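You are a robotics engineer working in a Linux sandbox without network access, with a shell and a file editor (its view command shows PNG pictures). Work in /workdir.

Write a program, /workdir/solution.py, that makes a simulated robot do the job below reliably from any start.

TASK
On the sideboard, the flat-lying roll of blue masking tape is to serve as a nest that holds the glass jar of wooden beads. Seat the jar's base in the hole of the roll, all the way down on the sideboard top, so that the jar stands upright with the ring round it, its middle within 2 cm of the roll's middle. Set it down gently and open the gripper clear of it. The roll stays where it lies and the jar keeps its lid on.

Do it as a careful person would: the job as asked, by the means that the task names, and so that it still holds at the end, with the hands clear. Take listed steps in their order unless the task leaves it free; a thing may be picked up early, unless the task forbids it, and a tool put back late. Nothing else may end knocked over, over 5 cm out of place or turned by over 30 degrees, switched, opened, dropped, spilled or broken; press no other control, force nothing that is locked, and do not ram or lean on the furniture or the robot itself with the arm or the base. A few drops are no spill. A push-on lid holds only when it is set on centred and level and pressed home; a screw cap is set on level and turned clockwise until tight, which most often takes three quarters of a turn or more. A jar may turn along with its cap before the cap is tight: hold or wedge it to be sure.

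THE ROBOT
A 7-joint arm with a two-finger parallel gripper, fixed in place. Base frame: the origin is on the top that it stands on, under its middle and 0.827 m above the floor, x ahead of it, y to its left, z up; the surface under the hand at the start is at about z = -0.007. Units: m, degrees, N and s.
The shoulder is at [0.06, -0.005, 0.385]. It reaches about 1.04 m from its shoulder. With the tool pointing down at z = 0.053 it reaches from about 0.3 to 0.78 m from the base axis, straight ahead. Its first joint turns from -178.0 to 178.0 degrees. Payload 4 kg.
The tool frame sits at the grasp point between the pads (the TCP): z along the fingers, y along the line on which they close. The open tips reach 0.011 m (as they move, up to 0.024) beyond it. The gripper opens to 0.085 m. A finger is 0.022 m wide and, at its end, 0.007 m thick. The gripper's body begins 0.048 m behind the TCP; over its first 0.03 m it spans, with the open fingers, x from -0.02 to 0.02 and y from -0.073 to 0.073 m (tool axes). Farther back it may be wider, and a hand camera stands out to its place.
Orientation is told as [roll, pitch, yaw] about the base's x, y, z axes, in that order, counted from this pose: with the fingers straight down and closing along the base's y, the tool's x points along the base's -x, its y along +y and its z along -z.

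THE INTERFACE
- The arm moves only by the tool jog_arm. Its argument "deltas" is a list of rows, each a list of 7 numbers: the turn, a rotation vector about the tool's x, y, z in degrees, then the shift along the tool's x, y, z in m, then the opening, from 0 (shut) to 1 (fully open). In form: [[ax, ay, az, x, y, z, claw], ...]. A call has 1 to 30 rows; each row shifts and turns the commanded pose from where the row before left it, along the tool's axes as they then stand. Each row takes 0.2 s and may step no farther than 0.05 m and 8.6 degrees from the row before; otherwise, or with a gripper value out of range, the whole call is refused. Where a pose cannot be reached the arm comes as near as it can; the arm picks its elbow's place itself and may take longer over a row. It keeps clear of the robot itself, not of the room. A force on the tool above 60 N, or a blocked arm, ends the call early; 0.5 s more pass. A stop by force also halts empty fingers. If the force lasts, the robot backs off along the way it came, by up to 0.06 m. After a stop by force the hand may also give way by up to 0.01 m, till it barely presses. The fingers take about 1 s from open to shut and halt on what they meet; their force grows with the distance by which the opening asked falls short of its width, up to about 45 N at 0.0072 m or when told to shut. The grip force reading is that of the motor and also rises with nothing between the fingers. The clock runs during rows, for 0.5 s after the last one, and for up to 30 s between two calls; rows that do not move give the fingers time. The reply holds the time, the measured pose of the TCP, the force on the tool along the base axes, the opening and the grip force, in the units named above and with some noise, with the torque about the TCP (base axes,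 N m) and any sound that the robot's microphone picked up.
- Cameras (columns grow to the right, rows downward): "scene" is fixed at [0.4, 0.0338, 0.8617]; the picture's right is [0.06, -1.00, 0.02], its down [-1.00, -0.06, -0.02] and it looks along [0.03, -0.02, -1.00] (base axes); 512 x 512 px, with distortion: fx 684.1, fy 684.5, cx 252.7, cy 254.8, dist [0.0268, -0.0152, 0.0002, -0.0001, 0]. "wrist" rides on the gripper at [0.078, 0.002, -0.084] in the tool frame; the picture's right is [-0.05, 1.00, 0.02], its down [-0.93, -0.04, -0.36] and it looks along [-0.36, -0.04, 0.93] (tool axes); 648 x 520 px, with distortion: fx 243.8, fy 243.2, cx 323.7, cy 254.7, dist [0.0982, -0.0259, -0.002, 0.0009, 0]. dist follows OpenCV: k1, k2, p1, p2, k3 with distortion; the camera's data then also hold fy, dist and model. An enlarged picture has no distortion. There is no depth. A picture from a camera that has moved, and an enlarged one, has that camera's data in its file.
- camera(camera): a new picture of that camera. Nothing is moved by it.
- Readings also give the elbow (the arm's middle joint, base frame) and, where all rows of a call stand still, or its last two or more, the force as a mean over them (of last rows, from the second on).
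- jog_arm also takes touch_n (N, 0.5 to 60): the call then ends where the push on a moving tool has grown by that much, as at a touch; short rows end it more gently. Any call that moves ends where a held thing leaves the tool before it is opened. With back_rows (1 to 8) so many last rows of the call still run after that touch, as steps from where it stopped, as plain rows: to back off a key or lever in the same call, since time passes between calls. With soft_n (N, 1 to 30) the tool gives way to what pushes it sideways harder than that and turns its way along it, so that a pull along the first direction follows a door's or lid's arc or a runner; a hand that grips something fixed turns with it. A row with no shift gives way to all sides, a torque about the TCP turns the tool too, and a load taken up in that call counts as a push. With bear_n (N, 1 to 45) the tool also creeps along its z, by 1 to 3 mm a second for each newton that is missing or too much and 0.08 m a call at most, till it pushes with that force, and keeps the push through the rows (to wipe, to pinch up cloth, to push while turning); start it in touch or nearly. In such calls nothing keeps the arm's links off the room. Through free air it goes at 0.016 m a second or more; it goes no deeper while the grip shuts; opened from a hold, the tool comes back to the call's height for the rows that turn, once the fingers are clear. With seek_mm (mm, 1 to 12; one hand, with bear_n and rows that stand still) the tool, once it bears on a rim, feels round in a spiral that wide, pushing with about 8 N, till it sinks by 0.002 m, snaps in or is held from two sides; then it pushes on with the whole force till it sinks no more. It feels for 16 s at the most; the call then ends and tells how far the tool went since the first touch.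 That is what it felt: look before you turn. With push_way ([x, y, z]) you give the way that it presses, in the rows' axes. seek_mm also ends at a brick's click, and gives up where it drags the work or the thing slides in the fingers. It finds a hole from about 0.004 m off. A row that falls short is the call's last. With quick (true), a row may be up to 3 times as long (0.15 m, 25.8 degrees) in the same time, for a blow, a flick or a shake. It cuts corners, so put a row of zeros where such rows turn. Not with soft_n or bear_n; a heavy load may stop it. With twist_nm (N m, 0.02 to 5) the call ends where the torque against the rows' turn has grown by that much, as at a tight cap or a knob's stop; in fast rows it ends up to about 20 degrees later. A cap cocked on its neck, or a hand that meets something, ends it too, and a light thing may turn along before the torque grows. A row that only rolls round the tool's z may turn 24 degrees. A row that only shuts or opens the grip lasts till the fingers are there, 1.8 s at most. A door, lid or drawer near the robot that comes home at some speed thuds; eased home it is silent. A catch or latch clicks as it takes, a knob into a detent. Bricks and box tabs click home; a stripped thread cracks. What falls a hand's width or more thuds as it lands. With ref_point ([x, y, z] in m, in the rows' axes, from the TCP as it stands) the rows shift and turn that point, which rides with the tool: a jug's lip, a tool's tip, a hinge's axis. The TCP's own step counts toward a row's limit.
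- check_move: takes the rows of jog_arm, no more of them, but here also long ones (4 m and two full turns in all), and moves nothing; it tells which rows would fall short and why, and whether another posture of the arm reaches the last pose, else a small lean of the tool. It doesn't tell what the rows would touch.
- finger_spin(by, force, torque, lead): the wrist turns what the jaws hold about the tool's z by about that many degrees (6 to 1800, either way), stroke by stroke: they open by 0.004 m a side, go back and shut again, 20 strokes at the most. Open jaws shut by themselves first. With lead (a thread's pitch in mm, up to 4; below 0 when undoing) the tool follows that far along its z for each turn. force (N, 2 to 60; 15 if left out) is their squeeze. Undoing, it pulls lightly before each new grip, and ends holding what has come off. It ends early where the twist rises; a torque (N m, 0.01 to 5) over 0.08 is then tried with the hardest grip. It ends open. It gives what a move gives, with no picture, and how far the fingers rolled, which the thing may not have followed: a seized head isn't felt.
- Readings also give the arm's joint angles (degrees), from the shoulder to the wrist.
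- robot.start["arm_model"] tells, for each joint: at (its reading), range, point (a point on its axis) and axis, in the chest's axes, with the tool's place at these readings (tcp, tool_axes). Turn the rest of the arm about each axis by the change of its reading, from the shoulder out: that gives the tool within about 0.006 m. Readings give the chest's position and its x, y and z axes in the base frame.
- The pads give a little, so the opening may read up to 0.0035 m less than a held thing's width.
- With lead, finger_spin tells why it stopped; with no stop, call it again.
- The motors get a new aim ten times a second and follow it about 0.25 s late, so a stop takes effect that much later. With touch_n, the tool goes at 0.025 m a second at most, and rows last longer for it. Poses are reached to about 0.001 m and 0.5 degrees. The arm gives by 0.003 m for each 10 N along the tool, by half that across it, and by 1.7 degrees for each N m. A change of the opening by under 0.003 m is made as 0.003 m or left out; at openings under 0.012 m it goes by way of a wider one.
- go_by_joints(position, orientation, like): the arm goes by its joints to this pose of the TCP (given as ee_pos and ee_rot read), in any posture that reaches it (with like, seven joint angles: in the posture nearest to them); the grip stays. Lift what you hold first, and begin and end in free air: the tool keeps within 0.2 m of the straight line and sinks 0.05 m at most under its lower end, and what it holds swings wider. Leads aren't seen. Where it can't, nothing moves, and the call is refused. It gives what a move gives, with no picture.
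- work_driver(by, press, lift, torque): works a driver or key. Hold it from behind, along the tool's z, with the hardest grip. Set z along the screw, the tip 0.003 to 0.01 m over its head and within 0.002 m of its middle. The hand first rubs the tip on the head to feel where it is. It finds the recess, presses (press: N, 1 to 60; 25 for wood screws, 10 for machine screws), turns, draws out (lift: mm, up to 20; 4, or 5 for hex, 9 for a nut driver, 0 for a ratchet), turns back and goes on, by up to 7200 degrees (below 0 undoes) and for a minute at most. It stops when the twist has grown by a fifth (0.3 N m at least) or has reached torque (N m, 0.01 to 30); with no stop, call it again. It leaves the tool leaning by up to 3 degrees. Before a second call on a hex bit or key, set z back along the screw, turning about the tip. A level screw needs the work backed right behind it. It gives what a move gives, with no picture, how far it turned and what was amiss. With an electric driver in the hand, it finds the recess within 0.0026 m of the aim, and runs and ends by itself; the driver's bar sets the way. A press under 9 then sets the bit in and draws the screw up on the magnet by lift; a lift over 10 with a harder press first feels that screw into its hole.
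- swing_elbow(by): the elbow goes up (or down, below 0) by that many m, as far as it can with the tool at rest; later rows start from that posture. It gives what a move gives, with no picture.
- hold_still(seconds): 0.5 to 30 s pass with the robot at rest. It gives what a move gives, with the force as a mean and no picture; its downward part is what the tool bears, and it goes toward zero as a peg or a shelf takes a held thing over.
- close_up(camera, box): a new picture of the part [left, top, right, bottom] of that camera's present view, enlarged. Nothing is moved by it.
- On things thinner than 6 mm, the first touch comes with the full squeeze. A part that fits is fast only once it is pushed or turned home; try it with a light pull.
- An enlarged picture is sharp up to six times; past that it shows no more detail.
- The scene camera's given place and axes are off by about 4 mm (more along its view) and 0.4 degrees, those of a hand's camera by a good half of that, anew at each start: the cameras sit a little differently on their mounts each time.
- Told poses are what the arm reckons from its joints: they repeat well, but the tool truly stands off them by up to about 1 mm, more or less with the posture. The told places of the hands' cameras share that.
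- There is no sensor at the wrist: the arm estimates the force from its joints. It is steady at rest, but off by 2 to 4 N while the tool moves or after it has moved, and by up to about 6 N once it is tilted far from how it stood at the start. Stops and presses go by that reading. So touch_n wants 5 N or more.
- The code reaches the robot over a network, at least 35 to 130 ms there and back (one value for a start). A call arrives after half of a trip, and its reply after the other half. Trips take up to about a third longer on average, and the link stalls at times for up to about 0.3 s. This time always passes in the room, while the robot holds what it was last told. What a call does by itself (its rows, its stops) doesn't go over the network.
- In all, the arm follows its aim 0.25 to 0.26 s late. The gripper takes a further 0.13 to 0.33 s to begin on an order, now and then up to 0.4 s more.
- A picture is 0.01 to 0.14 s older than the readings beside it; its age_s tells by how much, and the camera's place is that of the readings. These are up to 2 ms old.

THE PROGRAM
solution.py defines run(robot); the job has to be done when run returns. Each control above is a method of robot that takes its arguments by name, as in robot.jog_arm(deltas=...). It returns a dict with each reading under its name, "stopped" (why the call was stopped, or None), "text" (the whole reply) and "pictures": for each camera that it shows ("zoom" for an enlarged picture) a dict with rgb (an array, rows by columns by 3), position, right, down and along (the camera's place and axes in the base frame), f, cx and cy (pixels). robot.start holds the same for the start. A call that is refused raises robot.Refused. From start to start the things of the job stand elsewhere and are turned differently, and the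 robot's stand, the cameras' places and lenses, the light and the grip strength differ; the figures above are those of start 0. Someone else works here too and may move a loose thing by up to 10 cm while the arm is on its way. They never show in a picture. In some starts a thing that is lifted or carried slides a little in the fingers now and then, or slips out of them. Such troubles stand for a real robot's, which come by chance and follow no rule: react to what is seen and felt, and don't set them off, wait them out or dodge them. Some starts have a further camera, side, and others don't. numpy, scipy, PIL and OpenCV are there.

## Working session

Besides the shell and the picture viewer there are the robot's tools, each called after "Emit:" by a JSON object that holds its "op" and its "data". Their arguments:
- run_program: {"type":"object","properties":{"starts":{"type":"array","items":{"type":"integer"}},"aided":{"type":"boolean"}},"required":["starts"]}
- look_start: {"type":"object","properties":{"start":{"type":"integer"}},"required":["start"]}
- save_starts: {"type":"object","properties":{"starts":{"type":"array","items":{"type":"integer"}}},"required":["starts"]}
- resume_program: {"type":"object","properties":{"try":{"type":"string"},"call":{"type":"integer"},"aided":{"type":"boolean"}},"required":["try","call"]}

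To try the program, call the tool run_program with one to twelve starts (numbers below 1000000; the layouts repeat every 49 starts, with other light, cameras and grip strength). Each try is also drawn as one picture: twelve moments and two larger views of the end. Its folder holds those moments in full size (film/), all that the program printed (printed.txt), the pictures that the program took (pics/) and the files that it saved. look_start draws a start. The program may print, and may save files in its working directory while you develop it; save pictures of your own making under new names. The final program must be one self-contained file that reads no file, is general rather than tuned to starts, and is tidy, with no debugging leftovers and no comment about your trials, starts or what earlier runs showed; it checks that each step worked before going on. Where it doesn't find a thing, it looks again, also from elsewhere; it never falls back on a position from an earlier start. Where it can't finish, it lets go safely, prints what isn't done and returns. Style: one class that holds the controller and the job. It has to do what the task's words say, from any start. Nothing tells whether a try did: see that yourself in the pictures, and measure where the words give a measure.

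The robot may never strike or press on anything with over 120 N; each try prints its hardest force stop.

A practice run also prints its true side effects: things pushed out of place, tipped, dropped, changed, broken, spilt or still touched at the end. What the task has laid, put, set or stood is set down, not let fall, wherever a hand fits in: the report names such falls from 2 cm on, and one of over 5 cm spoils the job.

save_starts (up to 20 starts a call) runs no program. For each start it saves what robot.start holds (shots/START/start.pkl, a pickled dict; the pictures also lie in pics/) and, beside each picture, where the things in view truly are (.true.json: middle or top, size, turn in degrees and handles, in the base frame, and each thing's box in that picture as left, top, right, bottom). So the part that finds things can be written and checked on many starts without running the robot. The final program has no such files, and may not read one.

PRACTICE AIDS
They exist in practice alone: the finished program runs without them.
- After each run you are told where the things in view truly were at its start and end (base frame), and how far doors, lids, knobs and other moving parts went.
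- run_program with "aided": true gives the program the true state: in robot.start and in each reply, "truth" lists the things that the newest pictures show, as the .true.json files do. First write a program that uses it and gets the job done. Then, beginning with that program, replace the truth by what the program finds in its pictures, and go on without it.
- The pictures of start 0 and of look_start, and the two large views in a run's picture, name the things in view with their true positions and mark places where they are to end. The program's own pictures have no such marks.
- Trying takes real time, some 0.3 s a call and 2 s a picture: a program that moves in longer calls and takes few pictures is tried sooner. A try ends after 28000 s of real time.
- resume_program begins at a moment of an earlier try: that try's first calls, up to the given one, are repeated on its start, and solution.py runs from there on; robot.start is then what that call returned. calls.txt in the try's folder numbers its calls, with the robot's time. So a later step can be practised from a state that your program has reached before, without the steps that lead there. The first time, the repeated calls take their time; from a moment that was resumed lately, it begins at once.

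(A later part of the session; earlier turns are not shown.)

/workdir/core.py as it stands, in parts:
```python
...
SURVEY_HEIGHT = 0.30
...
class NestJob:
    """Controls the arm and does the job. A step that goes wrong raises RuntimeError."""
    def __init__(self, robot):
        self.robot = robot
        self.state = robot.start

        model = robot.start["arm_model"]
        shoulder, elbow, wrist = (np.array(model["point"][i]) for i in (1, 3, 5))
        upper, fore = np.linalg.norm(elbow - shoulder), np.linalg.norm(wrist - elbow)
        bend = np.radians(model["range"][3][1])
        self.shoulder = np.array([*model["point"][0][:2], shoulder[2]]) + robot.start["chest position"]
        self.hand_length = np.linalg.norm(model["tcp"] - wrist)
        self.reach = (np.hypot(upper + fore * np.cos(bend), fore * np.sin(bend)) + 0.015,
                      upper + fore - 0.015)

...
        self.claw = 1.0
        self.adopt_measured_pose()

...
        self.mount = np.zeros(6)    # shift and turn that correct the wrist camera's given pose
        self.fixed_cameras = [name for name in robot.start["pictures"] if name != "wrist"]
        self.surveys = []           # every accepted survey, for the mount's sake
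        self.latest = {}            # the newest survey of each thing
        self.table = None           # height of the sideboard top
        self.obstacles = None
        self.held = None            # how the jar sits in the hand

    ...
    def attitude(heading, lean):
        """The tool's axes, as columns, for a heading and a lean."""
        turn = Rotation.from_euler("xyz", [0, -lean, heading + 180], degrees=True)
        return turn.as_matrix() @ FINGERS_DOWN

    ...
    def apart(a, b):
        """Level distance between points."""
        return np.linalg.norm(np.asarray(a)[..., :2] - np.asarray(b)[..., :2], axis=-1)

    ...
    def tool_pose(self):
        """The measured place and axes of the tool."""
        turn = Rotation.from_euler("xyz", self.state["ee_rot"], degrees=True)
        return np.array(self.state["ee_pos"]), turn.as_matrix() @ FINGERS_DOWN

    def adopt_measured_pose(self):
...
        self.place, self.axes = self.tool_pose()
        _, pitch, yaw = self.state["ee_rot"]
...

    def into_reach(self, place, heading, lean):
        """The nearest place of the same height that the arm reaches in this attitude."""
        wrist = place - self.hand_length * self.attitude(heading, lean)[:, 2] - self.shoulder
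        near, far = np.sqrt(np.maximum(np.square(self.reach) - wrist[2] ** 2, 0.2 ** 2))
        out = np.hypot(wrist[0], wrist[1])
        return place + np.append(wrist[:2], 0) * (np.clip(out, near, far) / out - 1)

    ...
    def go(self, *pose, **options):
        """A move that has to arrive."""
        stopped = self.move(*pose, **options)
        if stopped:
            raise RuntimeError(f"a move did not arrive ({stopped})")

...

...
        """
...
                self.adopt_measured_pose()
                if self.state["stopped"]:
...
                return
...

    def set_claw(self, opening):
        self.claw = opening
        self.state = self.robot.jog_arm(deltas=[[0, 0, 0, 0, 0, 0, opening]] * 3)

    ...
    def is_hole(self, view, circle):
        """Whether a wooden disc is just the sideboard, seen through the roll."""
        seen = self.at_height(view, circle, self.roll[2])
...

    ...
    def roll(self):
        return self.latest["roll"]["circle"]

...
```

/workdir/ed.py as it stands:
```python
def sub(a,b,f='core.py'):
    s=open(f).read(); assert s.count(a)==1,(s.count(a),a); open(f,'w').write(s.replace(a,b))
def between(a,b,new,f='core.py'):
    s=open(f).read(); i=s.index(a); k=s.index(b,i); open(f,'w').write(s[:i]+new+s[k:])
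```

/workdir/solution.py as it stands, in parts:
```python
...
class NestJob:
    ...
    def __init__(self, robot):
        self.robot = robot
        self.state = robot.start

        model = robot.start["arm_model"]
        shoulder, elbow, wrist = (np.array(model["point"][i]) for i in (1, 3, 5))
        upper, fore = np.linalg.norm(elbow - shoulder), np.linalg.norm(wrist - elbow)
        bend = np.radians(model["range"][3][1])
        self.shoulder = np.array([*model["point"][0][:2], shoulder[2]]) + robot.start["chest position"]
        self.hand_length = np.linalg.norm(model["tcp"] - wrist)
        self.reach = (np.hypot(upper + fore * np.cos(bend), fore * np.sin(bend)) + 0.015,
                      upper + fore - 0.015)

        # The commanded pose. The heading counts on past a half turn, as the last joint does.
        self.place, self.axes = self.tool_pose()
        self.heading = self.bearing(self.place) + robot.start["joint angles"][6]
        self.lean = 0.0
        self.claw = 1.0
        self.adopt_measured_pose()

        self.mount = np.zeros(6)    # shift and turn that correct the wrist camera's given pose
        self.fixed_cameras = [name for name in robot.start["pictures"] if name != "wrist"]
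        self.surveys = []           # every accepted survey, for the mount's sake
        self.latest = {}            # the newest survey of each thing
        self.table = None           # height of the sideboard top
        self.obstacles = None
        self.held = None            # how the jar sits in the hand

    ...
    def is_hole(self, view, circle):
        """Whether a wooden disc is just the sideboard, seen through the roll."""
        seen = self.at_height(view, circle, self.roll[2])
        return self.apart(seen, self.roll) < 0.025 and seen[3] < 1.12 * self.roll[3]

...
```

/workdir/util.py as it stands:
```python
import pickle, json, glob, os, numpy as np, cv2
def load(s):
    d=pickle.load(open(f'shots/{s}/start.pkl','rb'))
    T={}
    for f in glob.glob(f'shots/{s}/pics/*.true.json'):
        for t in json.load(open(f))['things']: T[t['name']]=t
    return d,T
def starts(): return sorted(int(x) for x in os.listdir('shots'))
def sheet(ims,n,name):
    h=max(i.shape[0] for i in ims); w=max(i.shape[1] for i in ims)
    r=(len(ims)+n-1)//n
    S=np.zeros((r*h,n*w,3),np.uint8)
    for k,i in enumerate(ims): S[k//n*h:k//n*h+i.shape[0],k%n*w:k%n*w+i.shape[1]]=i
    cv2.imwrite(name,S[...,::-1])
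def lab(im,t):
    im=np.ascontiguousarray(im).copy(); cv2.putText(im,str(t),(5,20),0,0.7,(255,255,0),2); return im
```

```bash
cd /workdir; python3 - <<'E'
from ed import *
sub('''    def set_claw(self, opening):''','''    def travel(self, spot, heading):
        """Go to an upright pose at the survey height, with the elbow over the line of the arm.

        Turning the hand swings the elbow sideways, toward the wall, so the posture is set anew.
        """
        place, bearing = np.array([*spot, SURVEY_HEIGHT]), self.bearing(spot)
        turn, joints = heading - bearing, self.state["joint angles"]
        twist = (115 - turn) / 4
        if abs(joints[2] - twist) > 8:
            if abs(joints[6] - turn) > 120:
                self.go(place, self.heading + bearing - self.bearing(self.place), 0)
            like = [bearing + twist / 2, joints[1], twist, joints[3], -twist / 2, joints[5], turn + twist / 2]
            with suppress(self.robot.Refused):
                self.state = self.robot.go_by_joints(position=place.tolist(), like=np.array(like).tolist(),
                                                     orientation=[0, 0, float(heading % 360 - 180)])
                self.adopt_measured_pose()
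                if self.state["stopped"]:
                    raise RuntimeError(f"a move did not arrive ({self.state['stopped']})")
                self.place, self.axes = place, self.attitude(heading, 0)
                return
        self.go(place, heading, 0)

    def set_claw(self, opening):''')
between("        # The commanded pose. The heading","        self.mount = np.zeros(6)",'''        self.place = self.axes = self.heading = self.lean = None    # the commanded pose
        self.claw = 1.0
        self.adopt_measured_pose()

        scene = robot.start["pictures"]["scene"]
        self.work = scene["position"] + scene["along"] * (0.1 - scene["position"][2]) / scene["along"][2]
''')
between("    def adopt_measured_pose(self):","    def into_reach",'''    def adopt_measured_pose(self):
        """Go on from the measured pose. The heading counts past a half turn as the last joint does."""
        self.place, self.axes = self.tool_pose()
        _, pitch, yaw = self.state["ee_rot"]
        rough = self.bearing(self.place) + self.state["joint angles"][6]
        self.heading, self.lean = rough + (yaw - rough) % 360 - 180, -pitch

''')
sub("seen[3] < 1.12 * self.roll[3]","seen[3] < 1.07 * self.roll[3]")
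E
python3 - <<'E'
from util import *
from core import *
import types
for s in starts():
    d,T=load(s); j=NestJob(types.SimpleNamespace(start=d)); J=T['bead jar']['centre']; M=T.get('masking tape',{'centre':[.7,0,0]})['centre']
    print(s,[(round(j.bearing(p)),round(float(j.apart(p,j.shoulder)),2)) for p in (j.work,J,M)],end=' | ' if s%3<2 else '\n')
E
```

```text
0 [(3, 0.36), (-4, 0.48), (10, 0.47)] | 1 [(-29, 0.35), (20, 0.33), (0, 0.62)] | 2 [(-4, 0.41), (5, 0.35), (0, 0.64)]
3 [(-11, 0.45), (-1, 0.37), (0, 0.64)] | 4 [(-24, 0.5), (17, 0.31), (0, 0.64)] | 5 [(-6, 0.36), (13, 0.37), (-3, 0.63)]
6 [(16, 0.37), (16, 0.34), (11, 0.66)] | 7 [(-34, 0.72), (24, 0.31), (14, 0.6)] | 8 [(46, 0.47), (52, 0.52), (44, 0.7)]
9 [(-72, 0.54), (12, 0.26), (-5, 0.62)] | 10 [(2, 0.48), (11, 0.57), (-1, 0.65)] | 11 [(4, 0.42), (4, 0.49), (-3, 0.63)]
12 [(26, 0.34), (21, 0.37), (16, 0.59)] | 13 [(16, 0.36), (16, 0.42), (3, 0.58)] | 14 [(-7, 0.41), (9, 0.37), (-7, 0.53)]
15 [(11, 0.29), (5, 0.33), (3, 0.47)] | 16 [(6, 0.38), (-2, 0.24), (7, 0.53)] | 17 [(1, 0.39), (-8, 0.44), (7, 0.56)]
18 [(-29, 0.47), (27, 0.29), (4, 0.69)] | 19 [(-1, 0.4), (1, 0.41), (-3, 0.62)] | 20 [(13, 0.33), (20, 0.38), (6, 0.52)]
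21 [(-92, 0.5), (-89, 0.26), (-89, 0.73)] | 22 [(-1, 0.34), (9, 0.38), (-4, 0.55)] | 23 [(13, 0.33), (23, 0.38), (6, 0.58)]
24 [(12, 0.32), (22, 0.39), (0, 0.64)] | 25 [(14, 0.43), (13, 0.39), (11, 0.55)] | 26 [(6, 0.29), (18, 0.25), (5, 0.45)]
27 [(-2, 0.46), (-6, 0.27), (2, 0.66)] | 28 [(-17, 0.3), (7, 0.29), (-7, 0.53)] | 29 [(-6, 0.45), (3, 0.41), (-5, 0.66)]
30 [(-51, 0.23), (11, 0.34), (-2, 0.69)] | 31 [(24, 0.32), (82, 0.27), (56, 0.55)] | 32 [(71, 0.42), (63, 0.5), (64, 0.61)]
33 [(0, 0.38), (13, 0.26), (0, 0.64)] | 34 [(2, 0.46), (15, 0.59), (3, 0.62)] | 
```

```bash
cd /workdir && cat -n core.py | sed -n 1,420p
```

```text
     1	"""Seat the jar of beads in the hole of the roll of masking tape.
     2	
     3	The roll's hole and the jar's lid are level circles. Each is measured from four wrist views,
     4	which also give the camera's mounting error and a height map of what stands nearby. The jar
     5	is gripped from above on its glass, carried low, centred by sight and lowered by touch.
     6	
     7	A circle is an array (x, y, z, radius). The hand's attitude is a heading, the direction in
     8	which its camera stands out, and a lean of the wrist toward that side, both in degrees.
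     9	"""
    10	from itertools import product
    11	
    12	import cv2
    13	import numpy as np
    14	from scipy.optimize import least_squares
    15	from scipy.sparse.csgraph import connected_components
    16	from scipy.spatial import cKDTree
    17	from scipy.spatial.transform import Rotation
    18	
    19	UP = np.array([0.0, 0.0, 1.0])
    20	FINGERS_DOWN = np.diag([-1.0, 1.0, -1.0])
    21	
    22	# Rough height and radius of each thing's circle; they only set the scale of the search.
    23	ROUGH = {"roll": (0.020, 0.041), "jar": (0.118, 0.035)}
    24	ROLL_OUTSIDE = 1.38     # the roll's outer radius over that of the tape's inner edge
    25	ROLL_HEIGHT = 0.6       # a first guess at its height, in the same measure
    26	LID_SIDE = 0.009        # from the lid's upper edge to its lower edge
    27	
    28	VOXEL = 0.005
    29	SURVEY_HEIGHT = 0.30
    30	TRAVEL_HEIGHT = 0.25
    31	HOVER = 0.04            # TCP over the lid, for a close look
    32	GRIP_DEPTH = 0.028      # TCP under the lid's edge: pads on the glass, knuckles off the lid
    33	CARRY_GAP = 0.014       # the jar's base over the top of the roll
    34	MAX_SLIDE = 0.016       # with more slide than this, too little of the pads is on the glass
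    35	
    36	# The hand as balls: x, y, z in the tool frame, and radius.
    37	HAND = np.array([[0, 0.046, 0, 0.013], [0, -0.046, 0, 0.013],
    38	                 [0, 0.054, -0.035, 0.021], [0, -0.054, -0.035, 0.021],
    39	                 [0, 0.054, -0.07, 0.023], [0, -0.054, -0.07, 0.023],
    40	                 [0, 0, -0.10, 0.045], [0, 0, -0.15, 0.048], [0, 0, -0.21, 0.05],
    41	                 [0.085, 0, -0.10, 0.03], [-0.04, 0, -0.105, 0.026], [0.05, 0, -0.165, 0.045]])
    42	
    43	
    44	class NestJob:
    45	    """Controls the arm and does the job. A step that goes wrong raises RuntimeError."""
    46	
    47	    def __init__(self, robot):
    48	        self.robot = robot
    49	        self.state = robot.start
    50	
    51	        model = robot.start["arm_model"]
    52	        shoulder, elbow, wrist = (np.array(model["point"][i]) for i in (1, 3, 5))
    53	        upper, fore = np.linalg.norm(elbow - shoulder), np.linalg.norm(wrist - elbow)
    54	        bend = np.radians(model["range"][3][1])
    55	        self.shoulder = np.array([*model["point"][0][:2], shoulder[2]]) + robot.start["chest position"]
    56	        self.hand_length = np.linalg.norm(model["tcp"] - wrist)
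    57	        self.reach = (np.hypot(upper + fore * np.cos(bend), fore * np.sin(bend)) + 0.015,
    58	                      upper + fore - 0.015)
    59	
    60	        self.place = self.axes = self.heading = self.lean = None    # the commanded pose
    61	        self.claw = 1.0
    62	        self.adopt_measured_pose()
    63	
    64	        scene = robot.start["pictures"]["scene"]
    65	        self.work = scene["position"] + scene["along"] * (0.1 - scene["position"][2]) / scene["along"][2]
    66	        self.mount = np.zeros(6)    # shift and turn that correct the wrist camera's given pose
    67	        self.fixed_cameras = [name for name in robot.start["pictures"] if name != "wrist"]
    68	        self.surveys = []           # every accepted survey, for the mount's sake
    69	        self.latest = {}            # the newest survey of each thing
    70	        self.table = None           # height of the sideboard top
    71	        self.obstacles = None
    72	        self.held = None            # how the jar sits in the hand
    73	
    74	    # ---------------------------------------------------------------- motion
    75	
    76	    @staticmethod
    77	    def attitude(heading, lean):
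    78	        """The tool's axes, as columns, for a heading and a lean."""
    79	        turn = Rotation.from_euler("xyz", [0, -lean, heading + 180], degrees=True)
    80	        return turn.as_matrix() @ FINGERS_DOWN
    81	
    82	    @staticmethod
    83	    def direction(degrees):
    84	        return np.array([np.cos(np.radians(degrees)), np.sin(np.radians(degrees))])
    85	
    86	    @staticmethod
    87	    def apart(a, b):
    88	        """Level distance between points."""
    89	        return np.linalg.norm(np.asarray(a)[..., :2] - np.asarray(b)[..., :2], axis=-1)
    90	
    91	    def bearing(self, point):
    92	        return np.degrees(np.arctan2(point[1] - self.shoulder[1], point[0] - self.shoulder[0]))
    93	
    94	    def tool_pose(self):
    95	        """The measured place and axes of the tool."""
    96	        turn = Rotation.from_euler("xyz", self.state["ee_rot"], degrees=True)
    97	        return np.array(self.state["ee_pos"]), turn.as_matrix() @ FINGERS_DOWN
    98	
    99	    def adopt_measured_pose(self):
   100	        """Go on from the measured pose. The heading counts past a half turn as the last joint does."""
   101	        self.place, self.axes = self.tool_pose()
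   102	        _, pitch, yaw = self.state["ee_rot"]
   103	        rough = self.bearing(self.place) + self.state["joint angles"][6]
   104	        self.heading, self.lean = rough + (yaw - rough) % 360 - 180, -pitch
   105	
   106	    def into_reach(self, place, heading, lean):
   107	        """The nearest place of the same height that the arm reaches in this attitude."""
   108	        wrist = place - self.hand_length * self.attitude(heading, lean)[:, 2] - self.shoulder
   109	        near, far = np.sqrt(np.maximum(np.square(self.reach) - wrist[2] ** 2, 0.2 ** 2))
   110	        out = np.hypot(wrist[0], wrist[1])
   111	        return place + np.append(wrist[:2], 0) * (np.clip(out, near, far) / out - 1)
   112	
   113	    def move(self, place, heading=None, lean=None, speed=0.2, touch=None):
   114	        """Go straight to a pose. Returns why the move was stopped, or None."""
   115	        start = np.array([*self.place, self.heading, self.lean])
   116	        goal = np.array([*place, self.heading if heading is None else heading,
   117	                         self.lean if lean is None else lean])
   118	        change = goal - start
   119	        count = int(max(np.linalg.norm(change[:3]) / (0.2 * speed), np.linalg.norm(change[3:]) / 7)) + 1
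   120	        poses = np.linspace(start, goal, count + 1)[1:]
   121	        options = {"touch_n": touch} if touch else {}
   122	        for first in range(0, count, 30):
   123	            rows = []
   124	            for pose in poses[first:first + 30]:
   125	                axes = self.attitude(*pose[3:])
   126	                turn = Rotation.from_matrix(self.axes.T @ axes).as_rotvec(degrees=True)
   127	                rows.append([*turn.tolist(), *((pose[:3] - self.place) @ self.axes).tolist(), self.claw])
   128	                self.place, self.axes, self.heading, self.lean = pose[:3], axes, pose[3], pose[4]
   129	            try:
   130	                self.state = self.robot.jog_arm(deltas=rows, **options)
   131	            except self.robot.Refused as refusal:
   132	                self.adopt_measured_pose()
   133	                raise RuntimeError(f"a move was refused ({refusal})") from refusal
   134	            if self.state["stopped"]:
   135	                self.adopt_measured_pose()
   136	                return self.state["stopped"]
   137	        if np.linalg.norm(self.tool_pose()[0] - self.place) > 0.006:
   138	            self.adopt_measured_pose()
   139	            return "the arm fell short"
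   140	        return None
   141	
   142	    def go(self, *pose, **options):
   143	        """A move that has to arrive."""
   144	        stopped = self.move(*pose, **options)
   145	        if stopped:
   146	            raise RuntimeError(f"a move did not arrive ({stopped})")
   147	
   148	    def travel(self, spot, heading):
   149	        """Go to an upright pose at the survey height, with the elbow over the line of the arm.
   150	
   151	        Turning the hand swings the elbow sideways, toward the wall, so the posture is set anew.
   152	        """
   153	        place, bearing = np.array([*spot, SURVEY_HEIGHT]), self.bearing(spot)
   154	        turn, joints = heading - bearing, self.state["joint angles"]
   155	        twist = (115 - turn) / 4
   156	        if abs(joints[2] - twist) > 8:
   157	            if abs(joints[6] - turn) > 120:
   158	                self.go(place, self.heading + bearing - self.bearing(self.place), 0)
   159	            like = [bearing + twist / 2, joints[1], twist, joints[3], -twist / 2, joints[5], turn + twist / 2]
   160	            with suppress(self.robot.Refused):
   161	                self.state = self.robot.go_by_joints(position=place.tolist(), like=np.array(like).tolist(),
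   162	                                                     orientation=[0, 0, float(heading % 360 - 180)])
   163	                self.adopt_measured_pose()
   164	                if self.state["stopped"]:
   165	                    raise RuntimeError(f"a move did not arrive ({self.state['stopped']})")
   166	                self.place, self.axes = place, self.attitude(heading, 0)
   167	                return
   168	        self.go(place, heading, 0)
   169	
   170	    def set_claw(self, opening):
   171	        self.claw = opening
   172	        self.state = self.robot.jog_arm(deltas=[[0, 0, 0, 0, 0, 0, opening]] * 3)
   173	
   174	    def rise(self):
   175	        """Go straight up off whatever is between the fingers, then on to the travel height."""
   176	        for height, speed in ((min(self.place[2] + 0.06, TRAVEL_HEIGHT), 0.08), (TRAVEL_HEIGHT, 0.15)):
   177	            if self.place[2] < height - 0.005:
   178	                place = np.array([*self.place[:2], height])
   179	                self.move(self.into_reach(place, self.heading, self.lean), speed=speed)
   180	
   181	    # -------------------------------------------------------------- pictures
   182	
   183	    def look(self, camera="wrist"):
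   184	        return self.prepare(camera, self.robot.camera(camera=camera)["pictures"][camera])
   185	
   186	    def prepare(self, camera, picture):
   187	        """A picture with its log colours and a mask of what the hand does not hide."""
   188	        view = dict(picture, on_wrist=camera == "wrist", tool=self.tool_pose())
   189	        view["axes"] = np.array([picture[key] for key in ("right", "down", "along")], float)
   190	        view["colour"] = np.log(cv2.GaussianBlur(picture["rgb"].astype(np.float32), (0, 0), 0.7) + 8)
   191	        view["clear"] = np.ones(picture["rgb"].shape[:2], np.float32)
   192	        if view["on_wrist"]:
   193	            tcp, axes = view["tool"]
   194	            boxes = [((-0.025, 0.025), (-0.08, 0.08), (-0.09, -0.046))]
   195	            for side in (-1, 1):
   196	                boxes += [((-0.014, 0.014), (side * 0.038, side * 0.058), (-0.03, 0.015)),
   197	                          ((-0.022, 0.022), (side * 0.036, side * 0.08), (-0.06, -0.022))]
   198	            for box in boxes:
   199	                self.hide(view, tcp + np.array(list(product(*box))) @ axes.T)
   200	        return view
   201	
   202	    def hide(self, view, points):
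   203	        """Mask out the convex body that these points span."""
   204	        cv2.fillConvexPoly(view["clear"], cv2.convexHull(self.project(view, points).astype(np.int32)), 0)
   205	
   206	    def eye(self, view, mount=None):
   207	        """The camera's place and its axes, as rows, with the mounting error taken out."""
   208	        if not view["on_wrist"]:
   209	            return np.asarray(view["position"]), view["axes"]
   210	        mount = self.mount if mount is None else mount
   211	        return (view["position"] + mount[:3] @ view["axes"],
   212	                Rotation.from_rotvec(mount[3:]).as_matrix() @ view["axes"])
   213	
   214	    def project(self, view, points):
   215	        place, axes = self.eye(view)
   216	        local = (points - place) @ axes.T
   217	        depth = np.maximum(local[..., 2], 1e-3)
   218	        x, y = local[..., 0] / depth, local[..., 1] / depth
   219	        k1, k2, p1, p2, k3 = view.get("dist", np.zeros(5))
   220	        r2 = np.minimum(x * x + y * y, 3.0)
   221	        in_field = r2 < 3.0
   222	        gain = 1 + r2 * (k1 + r2 * (k2 + r2 * k3))
   223	        u = x * gain + in_field * (2 * p1 * x * y + p2 * (r2 + 2 * x * x))
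   224	        v = y * gain + in_field * (2 * p2 * x * y + p1 * (r2 + 2 * y * y))
   225	        pixels = [view["f"] * u + view["cx"], view.get("fy", view["f"]) * v + view["cy"]]
   226	        return np.stack(pixels, -1).clip(-9999, 9999)
   227	
   228	    def sample(self, view, x, y, z):
   229	        """Log colours at a grid of points, and which of the points are in sight."""
   230	        pixels = self.project(view, np.stack(np.broadcast_arrays(x, y, z), -1)).astype(np.float32)
   231	        colour = cv2.remap(view["colour"], pixels, None, cv2.INTER_LINEAR, borderMode=cv2.BORDER_REPLICATE)
   232	        return colour, cv2.remap(view["clear"], pixels, None, cv2.INTER_LINEAR) > 0.99
   233	
   234	    def at_height(self, view, circle, height):
   235	        """The circle at another height that looks the same in this view."""
   236	        apex = np.append(self.eye(view)[0], 0)
   237	        return apex + (circle - apex) * (height - apex[2]) / (circle[2] - apex[2])
   238	
   239	    # ------------------------------------------------------- finding circles
   240	
   241	    def candidates(self, view, name, middle, span, height):
   242	        """The likeliest circles of a thing within span of middle, as (score, circle)."""
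   243	        cell, radius = 0.002, ROUGH[name][1]
   244	        steps = np.arange(-span - 0.09, span + 0.09, cell)
   245	        x, y = np.meshgrid(middle[0] + steps, middle[1] + steps)
   246	        colour, seen = self.sample(view, x, y, height)
   247	        red, green, blue = cv2.split(colour)
   248	        kernel_x, kernel_y = np.meshgrid(*[np.arange(-45, 46) * cell] * 2)
   249	        distance, angle = np.hypot(kernel_x, kernel_y), np.arctan2(kernel_y, kernel_x)
   250	
   251	        def band(image, inner, outer, weight=1.0):
   252	            """The image's mean over a ring round each point."""
   253	            ring = (distance >= inner) & (distance <= outer)
   254	            return cv2.filter2D((image * seen).astype(np.float32), -1, weight * ring / ring.sum(),
   255	                                borderType=cv2.BORDER_CONSTANT)
   256	
   257	        if name == "roll":
   258	            # A blue ring with no blue inside or outside it.
   259	            tape = np.clip((blue - red - 0.2) / 0.25, 0, 1)
   260	            radii = radius * np.array([0.88, 0.96, 1.04, 1.12])
   261	            scores = [(band(tape, 1.03 * r, 1.33 * r) - band(tape, 0.7 * r, 0.95 * r)
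   262	                       - band(tape, 1.65 * r, 1.9 * r)) / np.maximum(band(seen, 1.03 * r, 1.33 * r), 0.5)
   263	                      for r in radii]
   264	        else:
   265	            # A plain, warm disc whose colour edges run round it.
   266	            tone = np.dstack([0.5 * green, (red + green) / 2 - blue, red - green])
   267	            dx, dy = (cv2.Sobel(tone, -1, *order, scale=0.125) for order in ((1, 0), (0, 1)))
   268	            energy = (dx * dx + dy * dy).sum(2) + 0.015 ** 2
   269	            square, slant = (dx * dx - dy * dy).sum(2) / energy, (2 * dx * dy).sum(2) / energy
   270	            warm = band((red - blue > 0.22) & (green - blue > 0.05), 0, 0.75 * radius) ** 2
   271	            plain = np.clip(2 - band(np.minimum(np.sqrt(energy), 0.1), 0, 0.7 * radius) / 0.03, 0, 1)
   272	            radii = radius * np.linspace(0.8, 1.25, 11)
   273	            scores = [warm * plain * (band(square, r - 0.0015, r + 0.0015, np.cos(2 * angle))
   274	                                      + band(slant, r - 0.0015, r + 0.0015, np.sin(2 * angle)))
   275	                      for r in radii]
   276	
   277	        best, size = np.max(scores, 0), np.argmax(scores, 0)
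   278	        best[np.hypot(x - middle[0], y - middle[1]) > span] = 0
   279	        found = []
   280	        while best.max() > 0.3 and len(found) < 4:
   281	            peak = np.unravel_index(best.argmax(), best.shape)
   282	            found.append((best[peak], np.array([x[peak], y[peak], height, radii[size[peak]]])))
   283	            best[np.hypot(x - x[peak], y - y[peak]) < 0.03] = 0
   284	        return found
   285	
   286	    def trace(self, view, name, circle, keep_radius=False):
   287	        """Fit a circle to the edge near it. Returns it and the share of it that lies on an edge."""
   288	        circle = np.array(circle, float)
   289	        eye = self.eye(view)[0]
   290	        pixel = max(np.linalg.norm(circle[:3] - eye) / view["f"], 0.0005)
   291	        angles = np.linspace(0, 2 * np.pi, 120, endpoint=False)
   292	        spokes = np.arange(len(angles))
   293	        outward = np.c_[np.cos(angles), np.sin(angles)]
   294	        design = np.c_[outward, np.full(len(angles), not keep_radius)]
   295	        offsets, step = np.linspace(-0.006, 0.006, 81, retstep=True)
   296	        for slack in (0.004, 0.0025, 0.0015):
   297	            # Where the lid's side faces the camera, its outline is its lower edge.
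   298	            lower = (name == "jar") & (outward @ (eye[:2] - circle[:2]) > circle[3])
   299	            x, y = (circle[i] + np.outer(outward[:, i], circle[3] + offsets) for i in (0, 1))
   300	            colour, seen = self.sample(view, x, y, (circle[2] - LID_SIDE * lower)[:, None])
   301	            level = np.exp(colour) / np.exp(colour).mean(1, keepdims=True)
   302	            level = cv2.GaussianBlur(level, (0, 0), sigmaX=0.6 * pixel / step, sigmaY=0.7)
   303	            red, green, blue = np.moveaxis(np.gradient(level, axis=1) * pixel / step, 2, 0)
   304	            if name == "roll":
   305	                edge = (blue - red) / 4
   306	            else:
   307	                edge = np.linalg.norm([0.4 * green, (red + green) / 2 - blue, red - green], axis=0)
   308	            peaks = edge * (edge >= np.maximum(np.roll(edge, 1, 1), np.roll(edge, -1, 1)))
   309	            pick = (peaks * np.exp(-0.5 * (offsets / slack) ** 2))[:, 1:-1].argmax(1) + 1
   310	            good = seen[spokes, pick] & (peaks[spokes, pick] > 0.015)
   311	            if good.sum() < 14:
   312	                return circle, 0.0
   313	            weight = 1.0 * good
   314	            for tolerance in (3, 2, 1, 1, 0.5, 0.5, 0.5):
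   315	                change = np.linalg.lstsq(design * weight[:, None], offsets[pick] * weight, rcond=None)[0]
   316	                miss = (design @ change - offsets[pick]) / max(pixel, 0.001)
   317	                weight = good / (1 + (miss / tolerance) ** 2)
   318	            circle[[0, 1, 3]] += change
   319	        return circle, float(np.mean(good & (np.abs(miss) < 0.7)))
   320	
   321	    def find(self, view, name, middle, span, height=None):
   322	        """The best circle of a thing in one view, as (score, circle), or (0, None)."""
   323	        found = [(0.0, None)]
   324	        for score, rough in self.candidates(view, name, middle, span, height or ROUGH[name][0]):
   325	            circle, share = self.trace(view, name, rough)
   326	            if name == "jar" and self.is_hole(view, circle):
   327	                continue
   328	            found.append(((score + share) / 2, circle))
   329	        return max(found, key=lambda entry: entry[0])
   330	
   331	    def is_hole(self, view, circle):
   332	        """Whether a wooden disc is just the sideboard, seen through the roll."""
   333	        seen = self.at_height(view, circle, self.roll[2])
   334	        return self.apart(seen, self.roll) < 0.025 and seen[3] < 1.07 * self.roll[3]
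   335	
   336	    # ------------------------------------------------------------- measuring
   337	
   338	    @property
   339	    def roll(self):
   340	        return self.latest["roll"]["circle"]
   341	
   342	    @property
   343	    def jar(self):
   344	        return self.latest["jar"]["circle"]
   345	
   346	    def locate(self, name, views):
   347	        """Find and measure a thing, going by these views first and then by new ones."""
   348	        ahead = self.bearing(self.place)
   349	        tried = []
   350	        for swing in (None, 0, 30, -20, 55):
   351	            if swing is not None:
   352	                spot = self.shoulder[:2] + 0.42 * self.direction(ahead + swing)
   353	                self.go([*spot, SURVEY_HEIGHT], ahead + swing + 100, 0)
   354	                views = [self.look(camera) for camera in ["wrist", *self.fixed_cameras]]
   355	            hints = [self.find(view, name, self.shoulder, 0.95) for view in views]
   356	            for score, hint in sorted(hints, key=lambda entry: -entry[0]):
   357	                if score < 0.5 or sum(self.apart(hint, place) < 0.05 for place in tried) >= 2:
   358	                    continue
   359	                tried.append(hint)
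   360	                if self.survey(name, hint):
   361	                    return
   362	        raise RuntimeError(f"the {name} was not found")
   363	
   364	    def survey(self, name, hint):
   365	        """Measure a thing from the four corners of a rectangle. Returns whether the views agree."""
   366	        bearing, out = self.bearing(hint), self.apart(hint, self.shoulder)
   367	        middle = self.shoulder[:2] + np.clip(out, 0.30, 0.63) * self.direction(bearing)
   368	        heading = bearing + np.interp(out, [0.3, 0.6], [70, 105])
   369	        first = 45 if self.heading - self.bearing(self.place) > heading - bearing else -45
   370	        views, sightings = [], []
   371	        for shift, turn in ((0.03, first), (-0.035, first), (-0.035, -first), (0.03, -first)):
   372	            self.go([*(middle + shift * self.direction(heading)), SURVEY_HEIGHT], heading + turn, 0)
   373	            views.append(self.look())
   374	            score, circle = self.find(views[-1], name, hint, 0.14)
   375	            if score > 0.55:
   376	                sightings.append(self.sighting(views[-1], circle))
   377	
   378	        choices = [sightings] + [sightings[:i] + sightings[i + 1:] for i in range(len(sightings))]
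   379	        for chosen in choices:
   380	            survey = {"name": name, "views": views, "sightings": chosen,
   381	                      "circle": np.array([*hint[:2], *ROUGH[name]])}
   382	            if len(chosen) >= 3 and self.adjust(self.surveys + [survey]):
   383	                self.surveys.append(survey)
   384	                self.latest[name] = survey
   385	                return True
   386	        return False
   387	
   388	    def sighting(self, view, circle):
   389	        """A circle as the camera saw it: its middle in the camera's axes, and its radius."""
   390	        place, axes = self.eye(view)
   391	        return view, np.linalg.solve(axes.T, circle[:3] - place), circle[3]
   392	
   393	    def adjust(self, surveys):
   394	        """Fit the camera's mount and the circles to all sightings; keep the fit if it is sound."""
   395	        def misses(unknowns):
   396	            rows = [unknowns[:3] / 0.003, unknowns[3:6] / np.radians(0.25)]
   397	            for survey, circle in zip(surveys, unknowns[6:].reshape(-1, 4)):
   398	                for view, middle, radius in survey["sightings"]:
   399	                    place, axes = self.eye(view, unknowns[:6])
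   400	                    ray = middle @ axes
   401	                    scale = (circle[2] - place[2]) / ray[2]
   402	                    rows.append(np.append((place + scale * ray - circle[:3])[:2],
   403	                                          scale * radius - circle[3]) / 0.0004)
   404	            return np.concatenate(rows)
   405	
   406	        fit = least_squares(misses, np.concatenate([self.mount] + [s["circle"] for s in surveys]),
   407	                            x_scale=0.01)
   408	        circles = fit.x[6:].reshape(-1, 4)
   409	        oddness = np.abs(circles[:, 2:] - [ROUGH[s["name"]] for s in surveys]) / [0.05, 0.009]
   410	        if np.abs(fit.fun).max() > 4 or oddness.max() > 1:
   411	            return False
   412	        self.mount = fit.x[:6]
   413	        for survey, circle in zip(surveys, circles):
   414	            survey["circle"] = circle
   415	        return True
   416	
   417	    def point_cloud(self, views):
   418	        """Points on textured surfaces: each view is matched with its two neighbours, level by level."""
   419	        focal, half = 170, 190
   420	        slope_x, slope_y = np.meshgrid(*[np.arange(-half, half + 1) / focal] * 2)
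```

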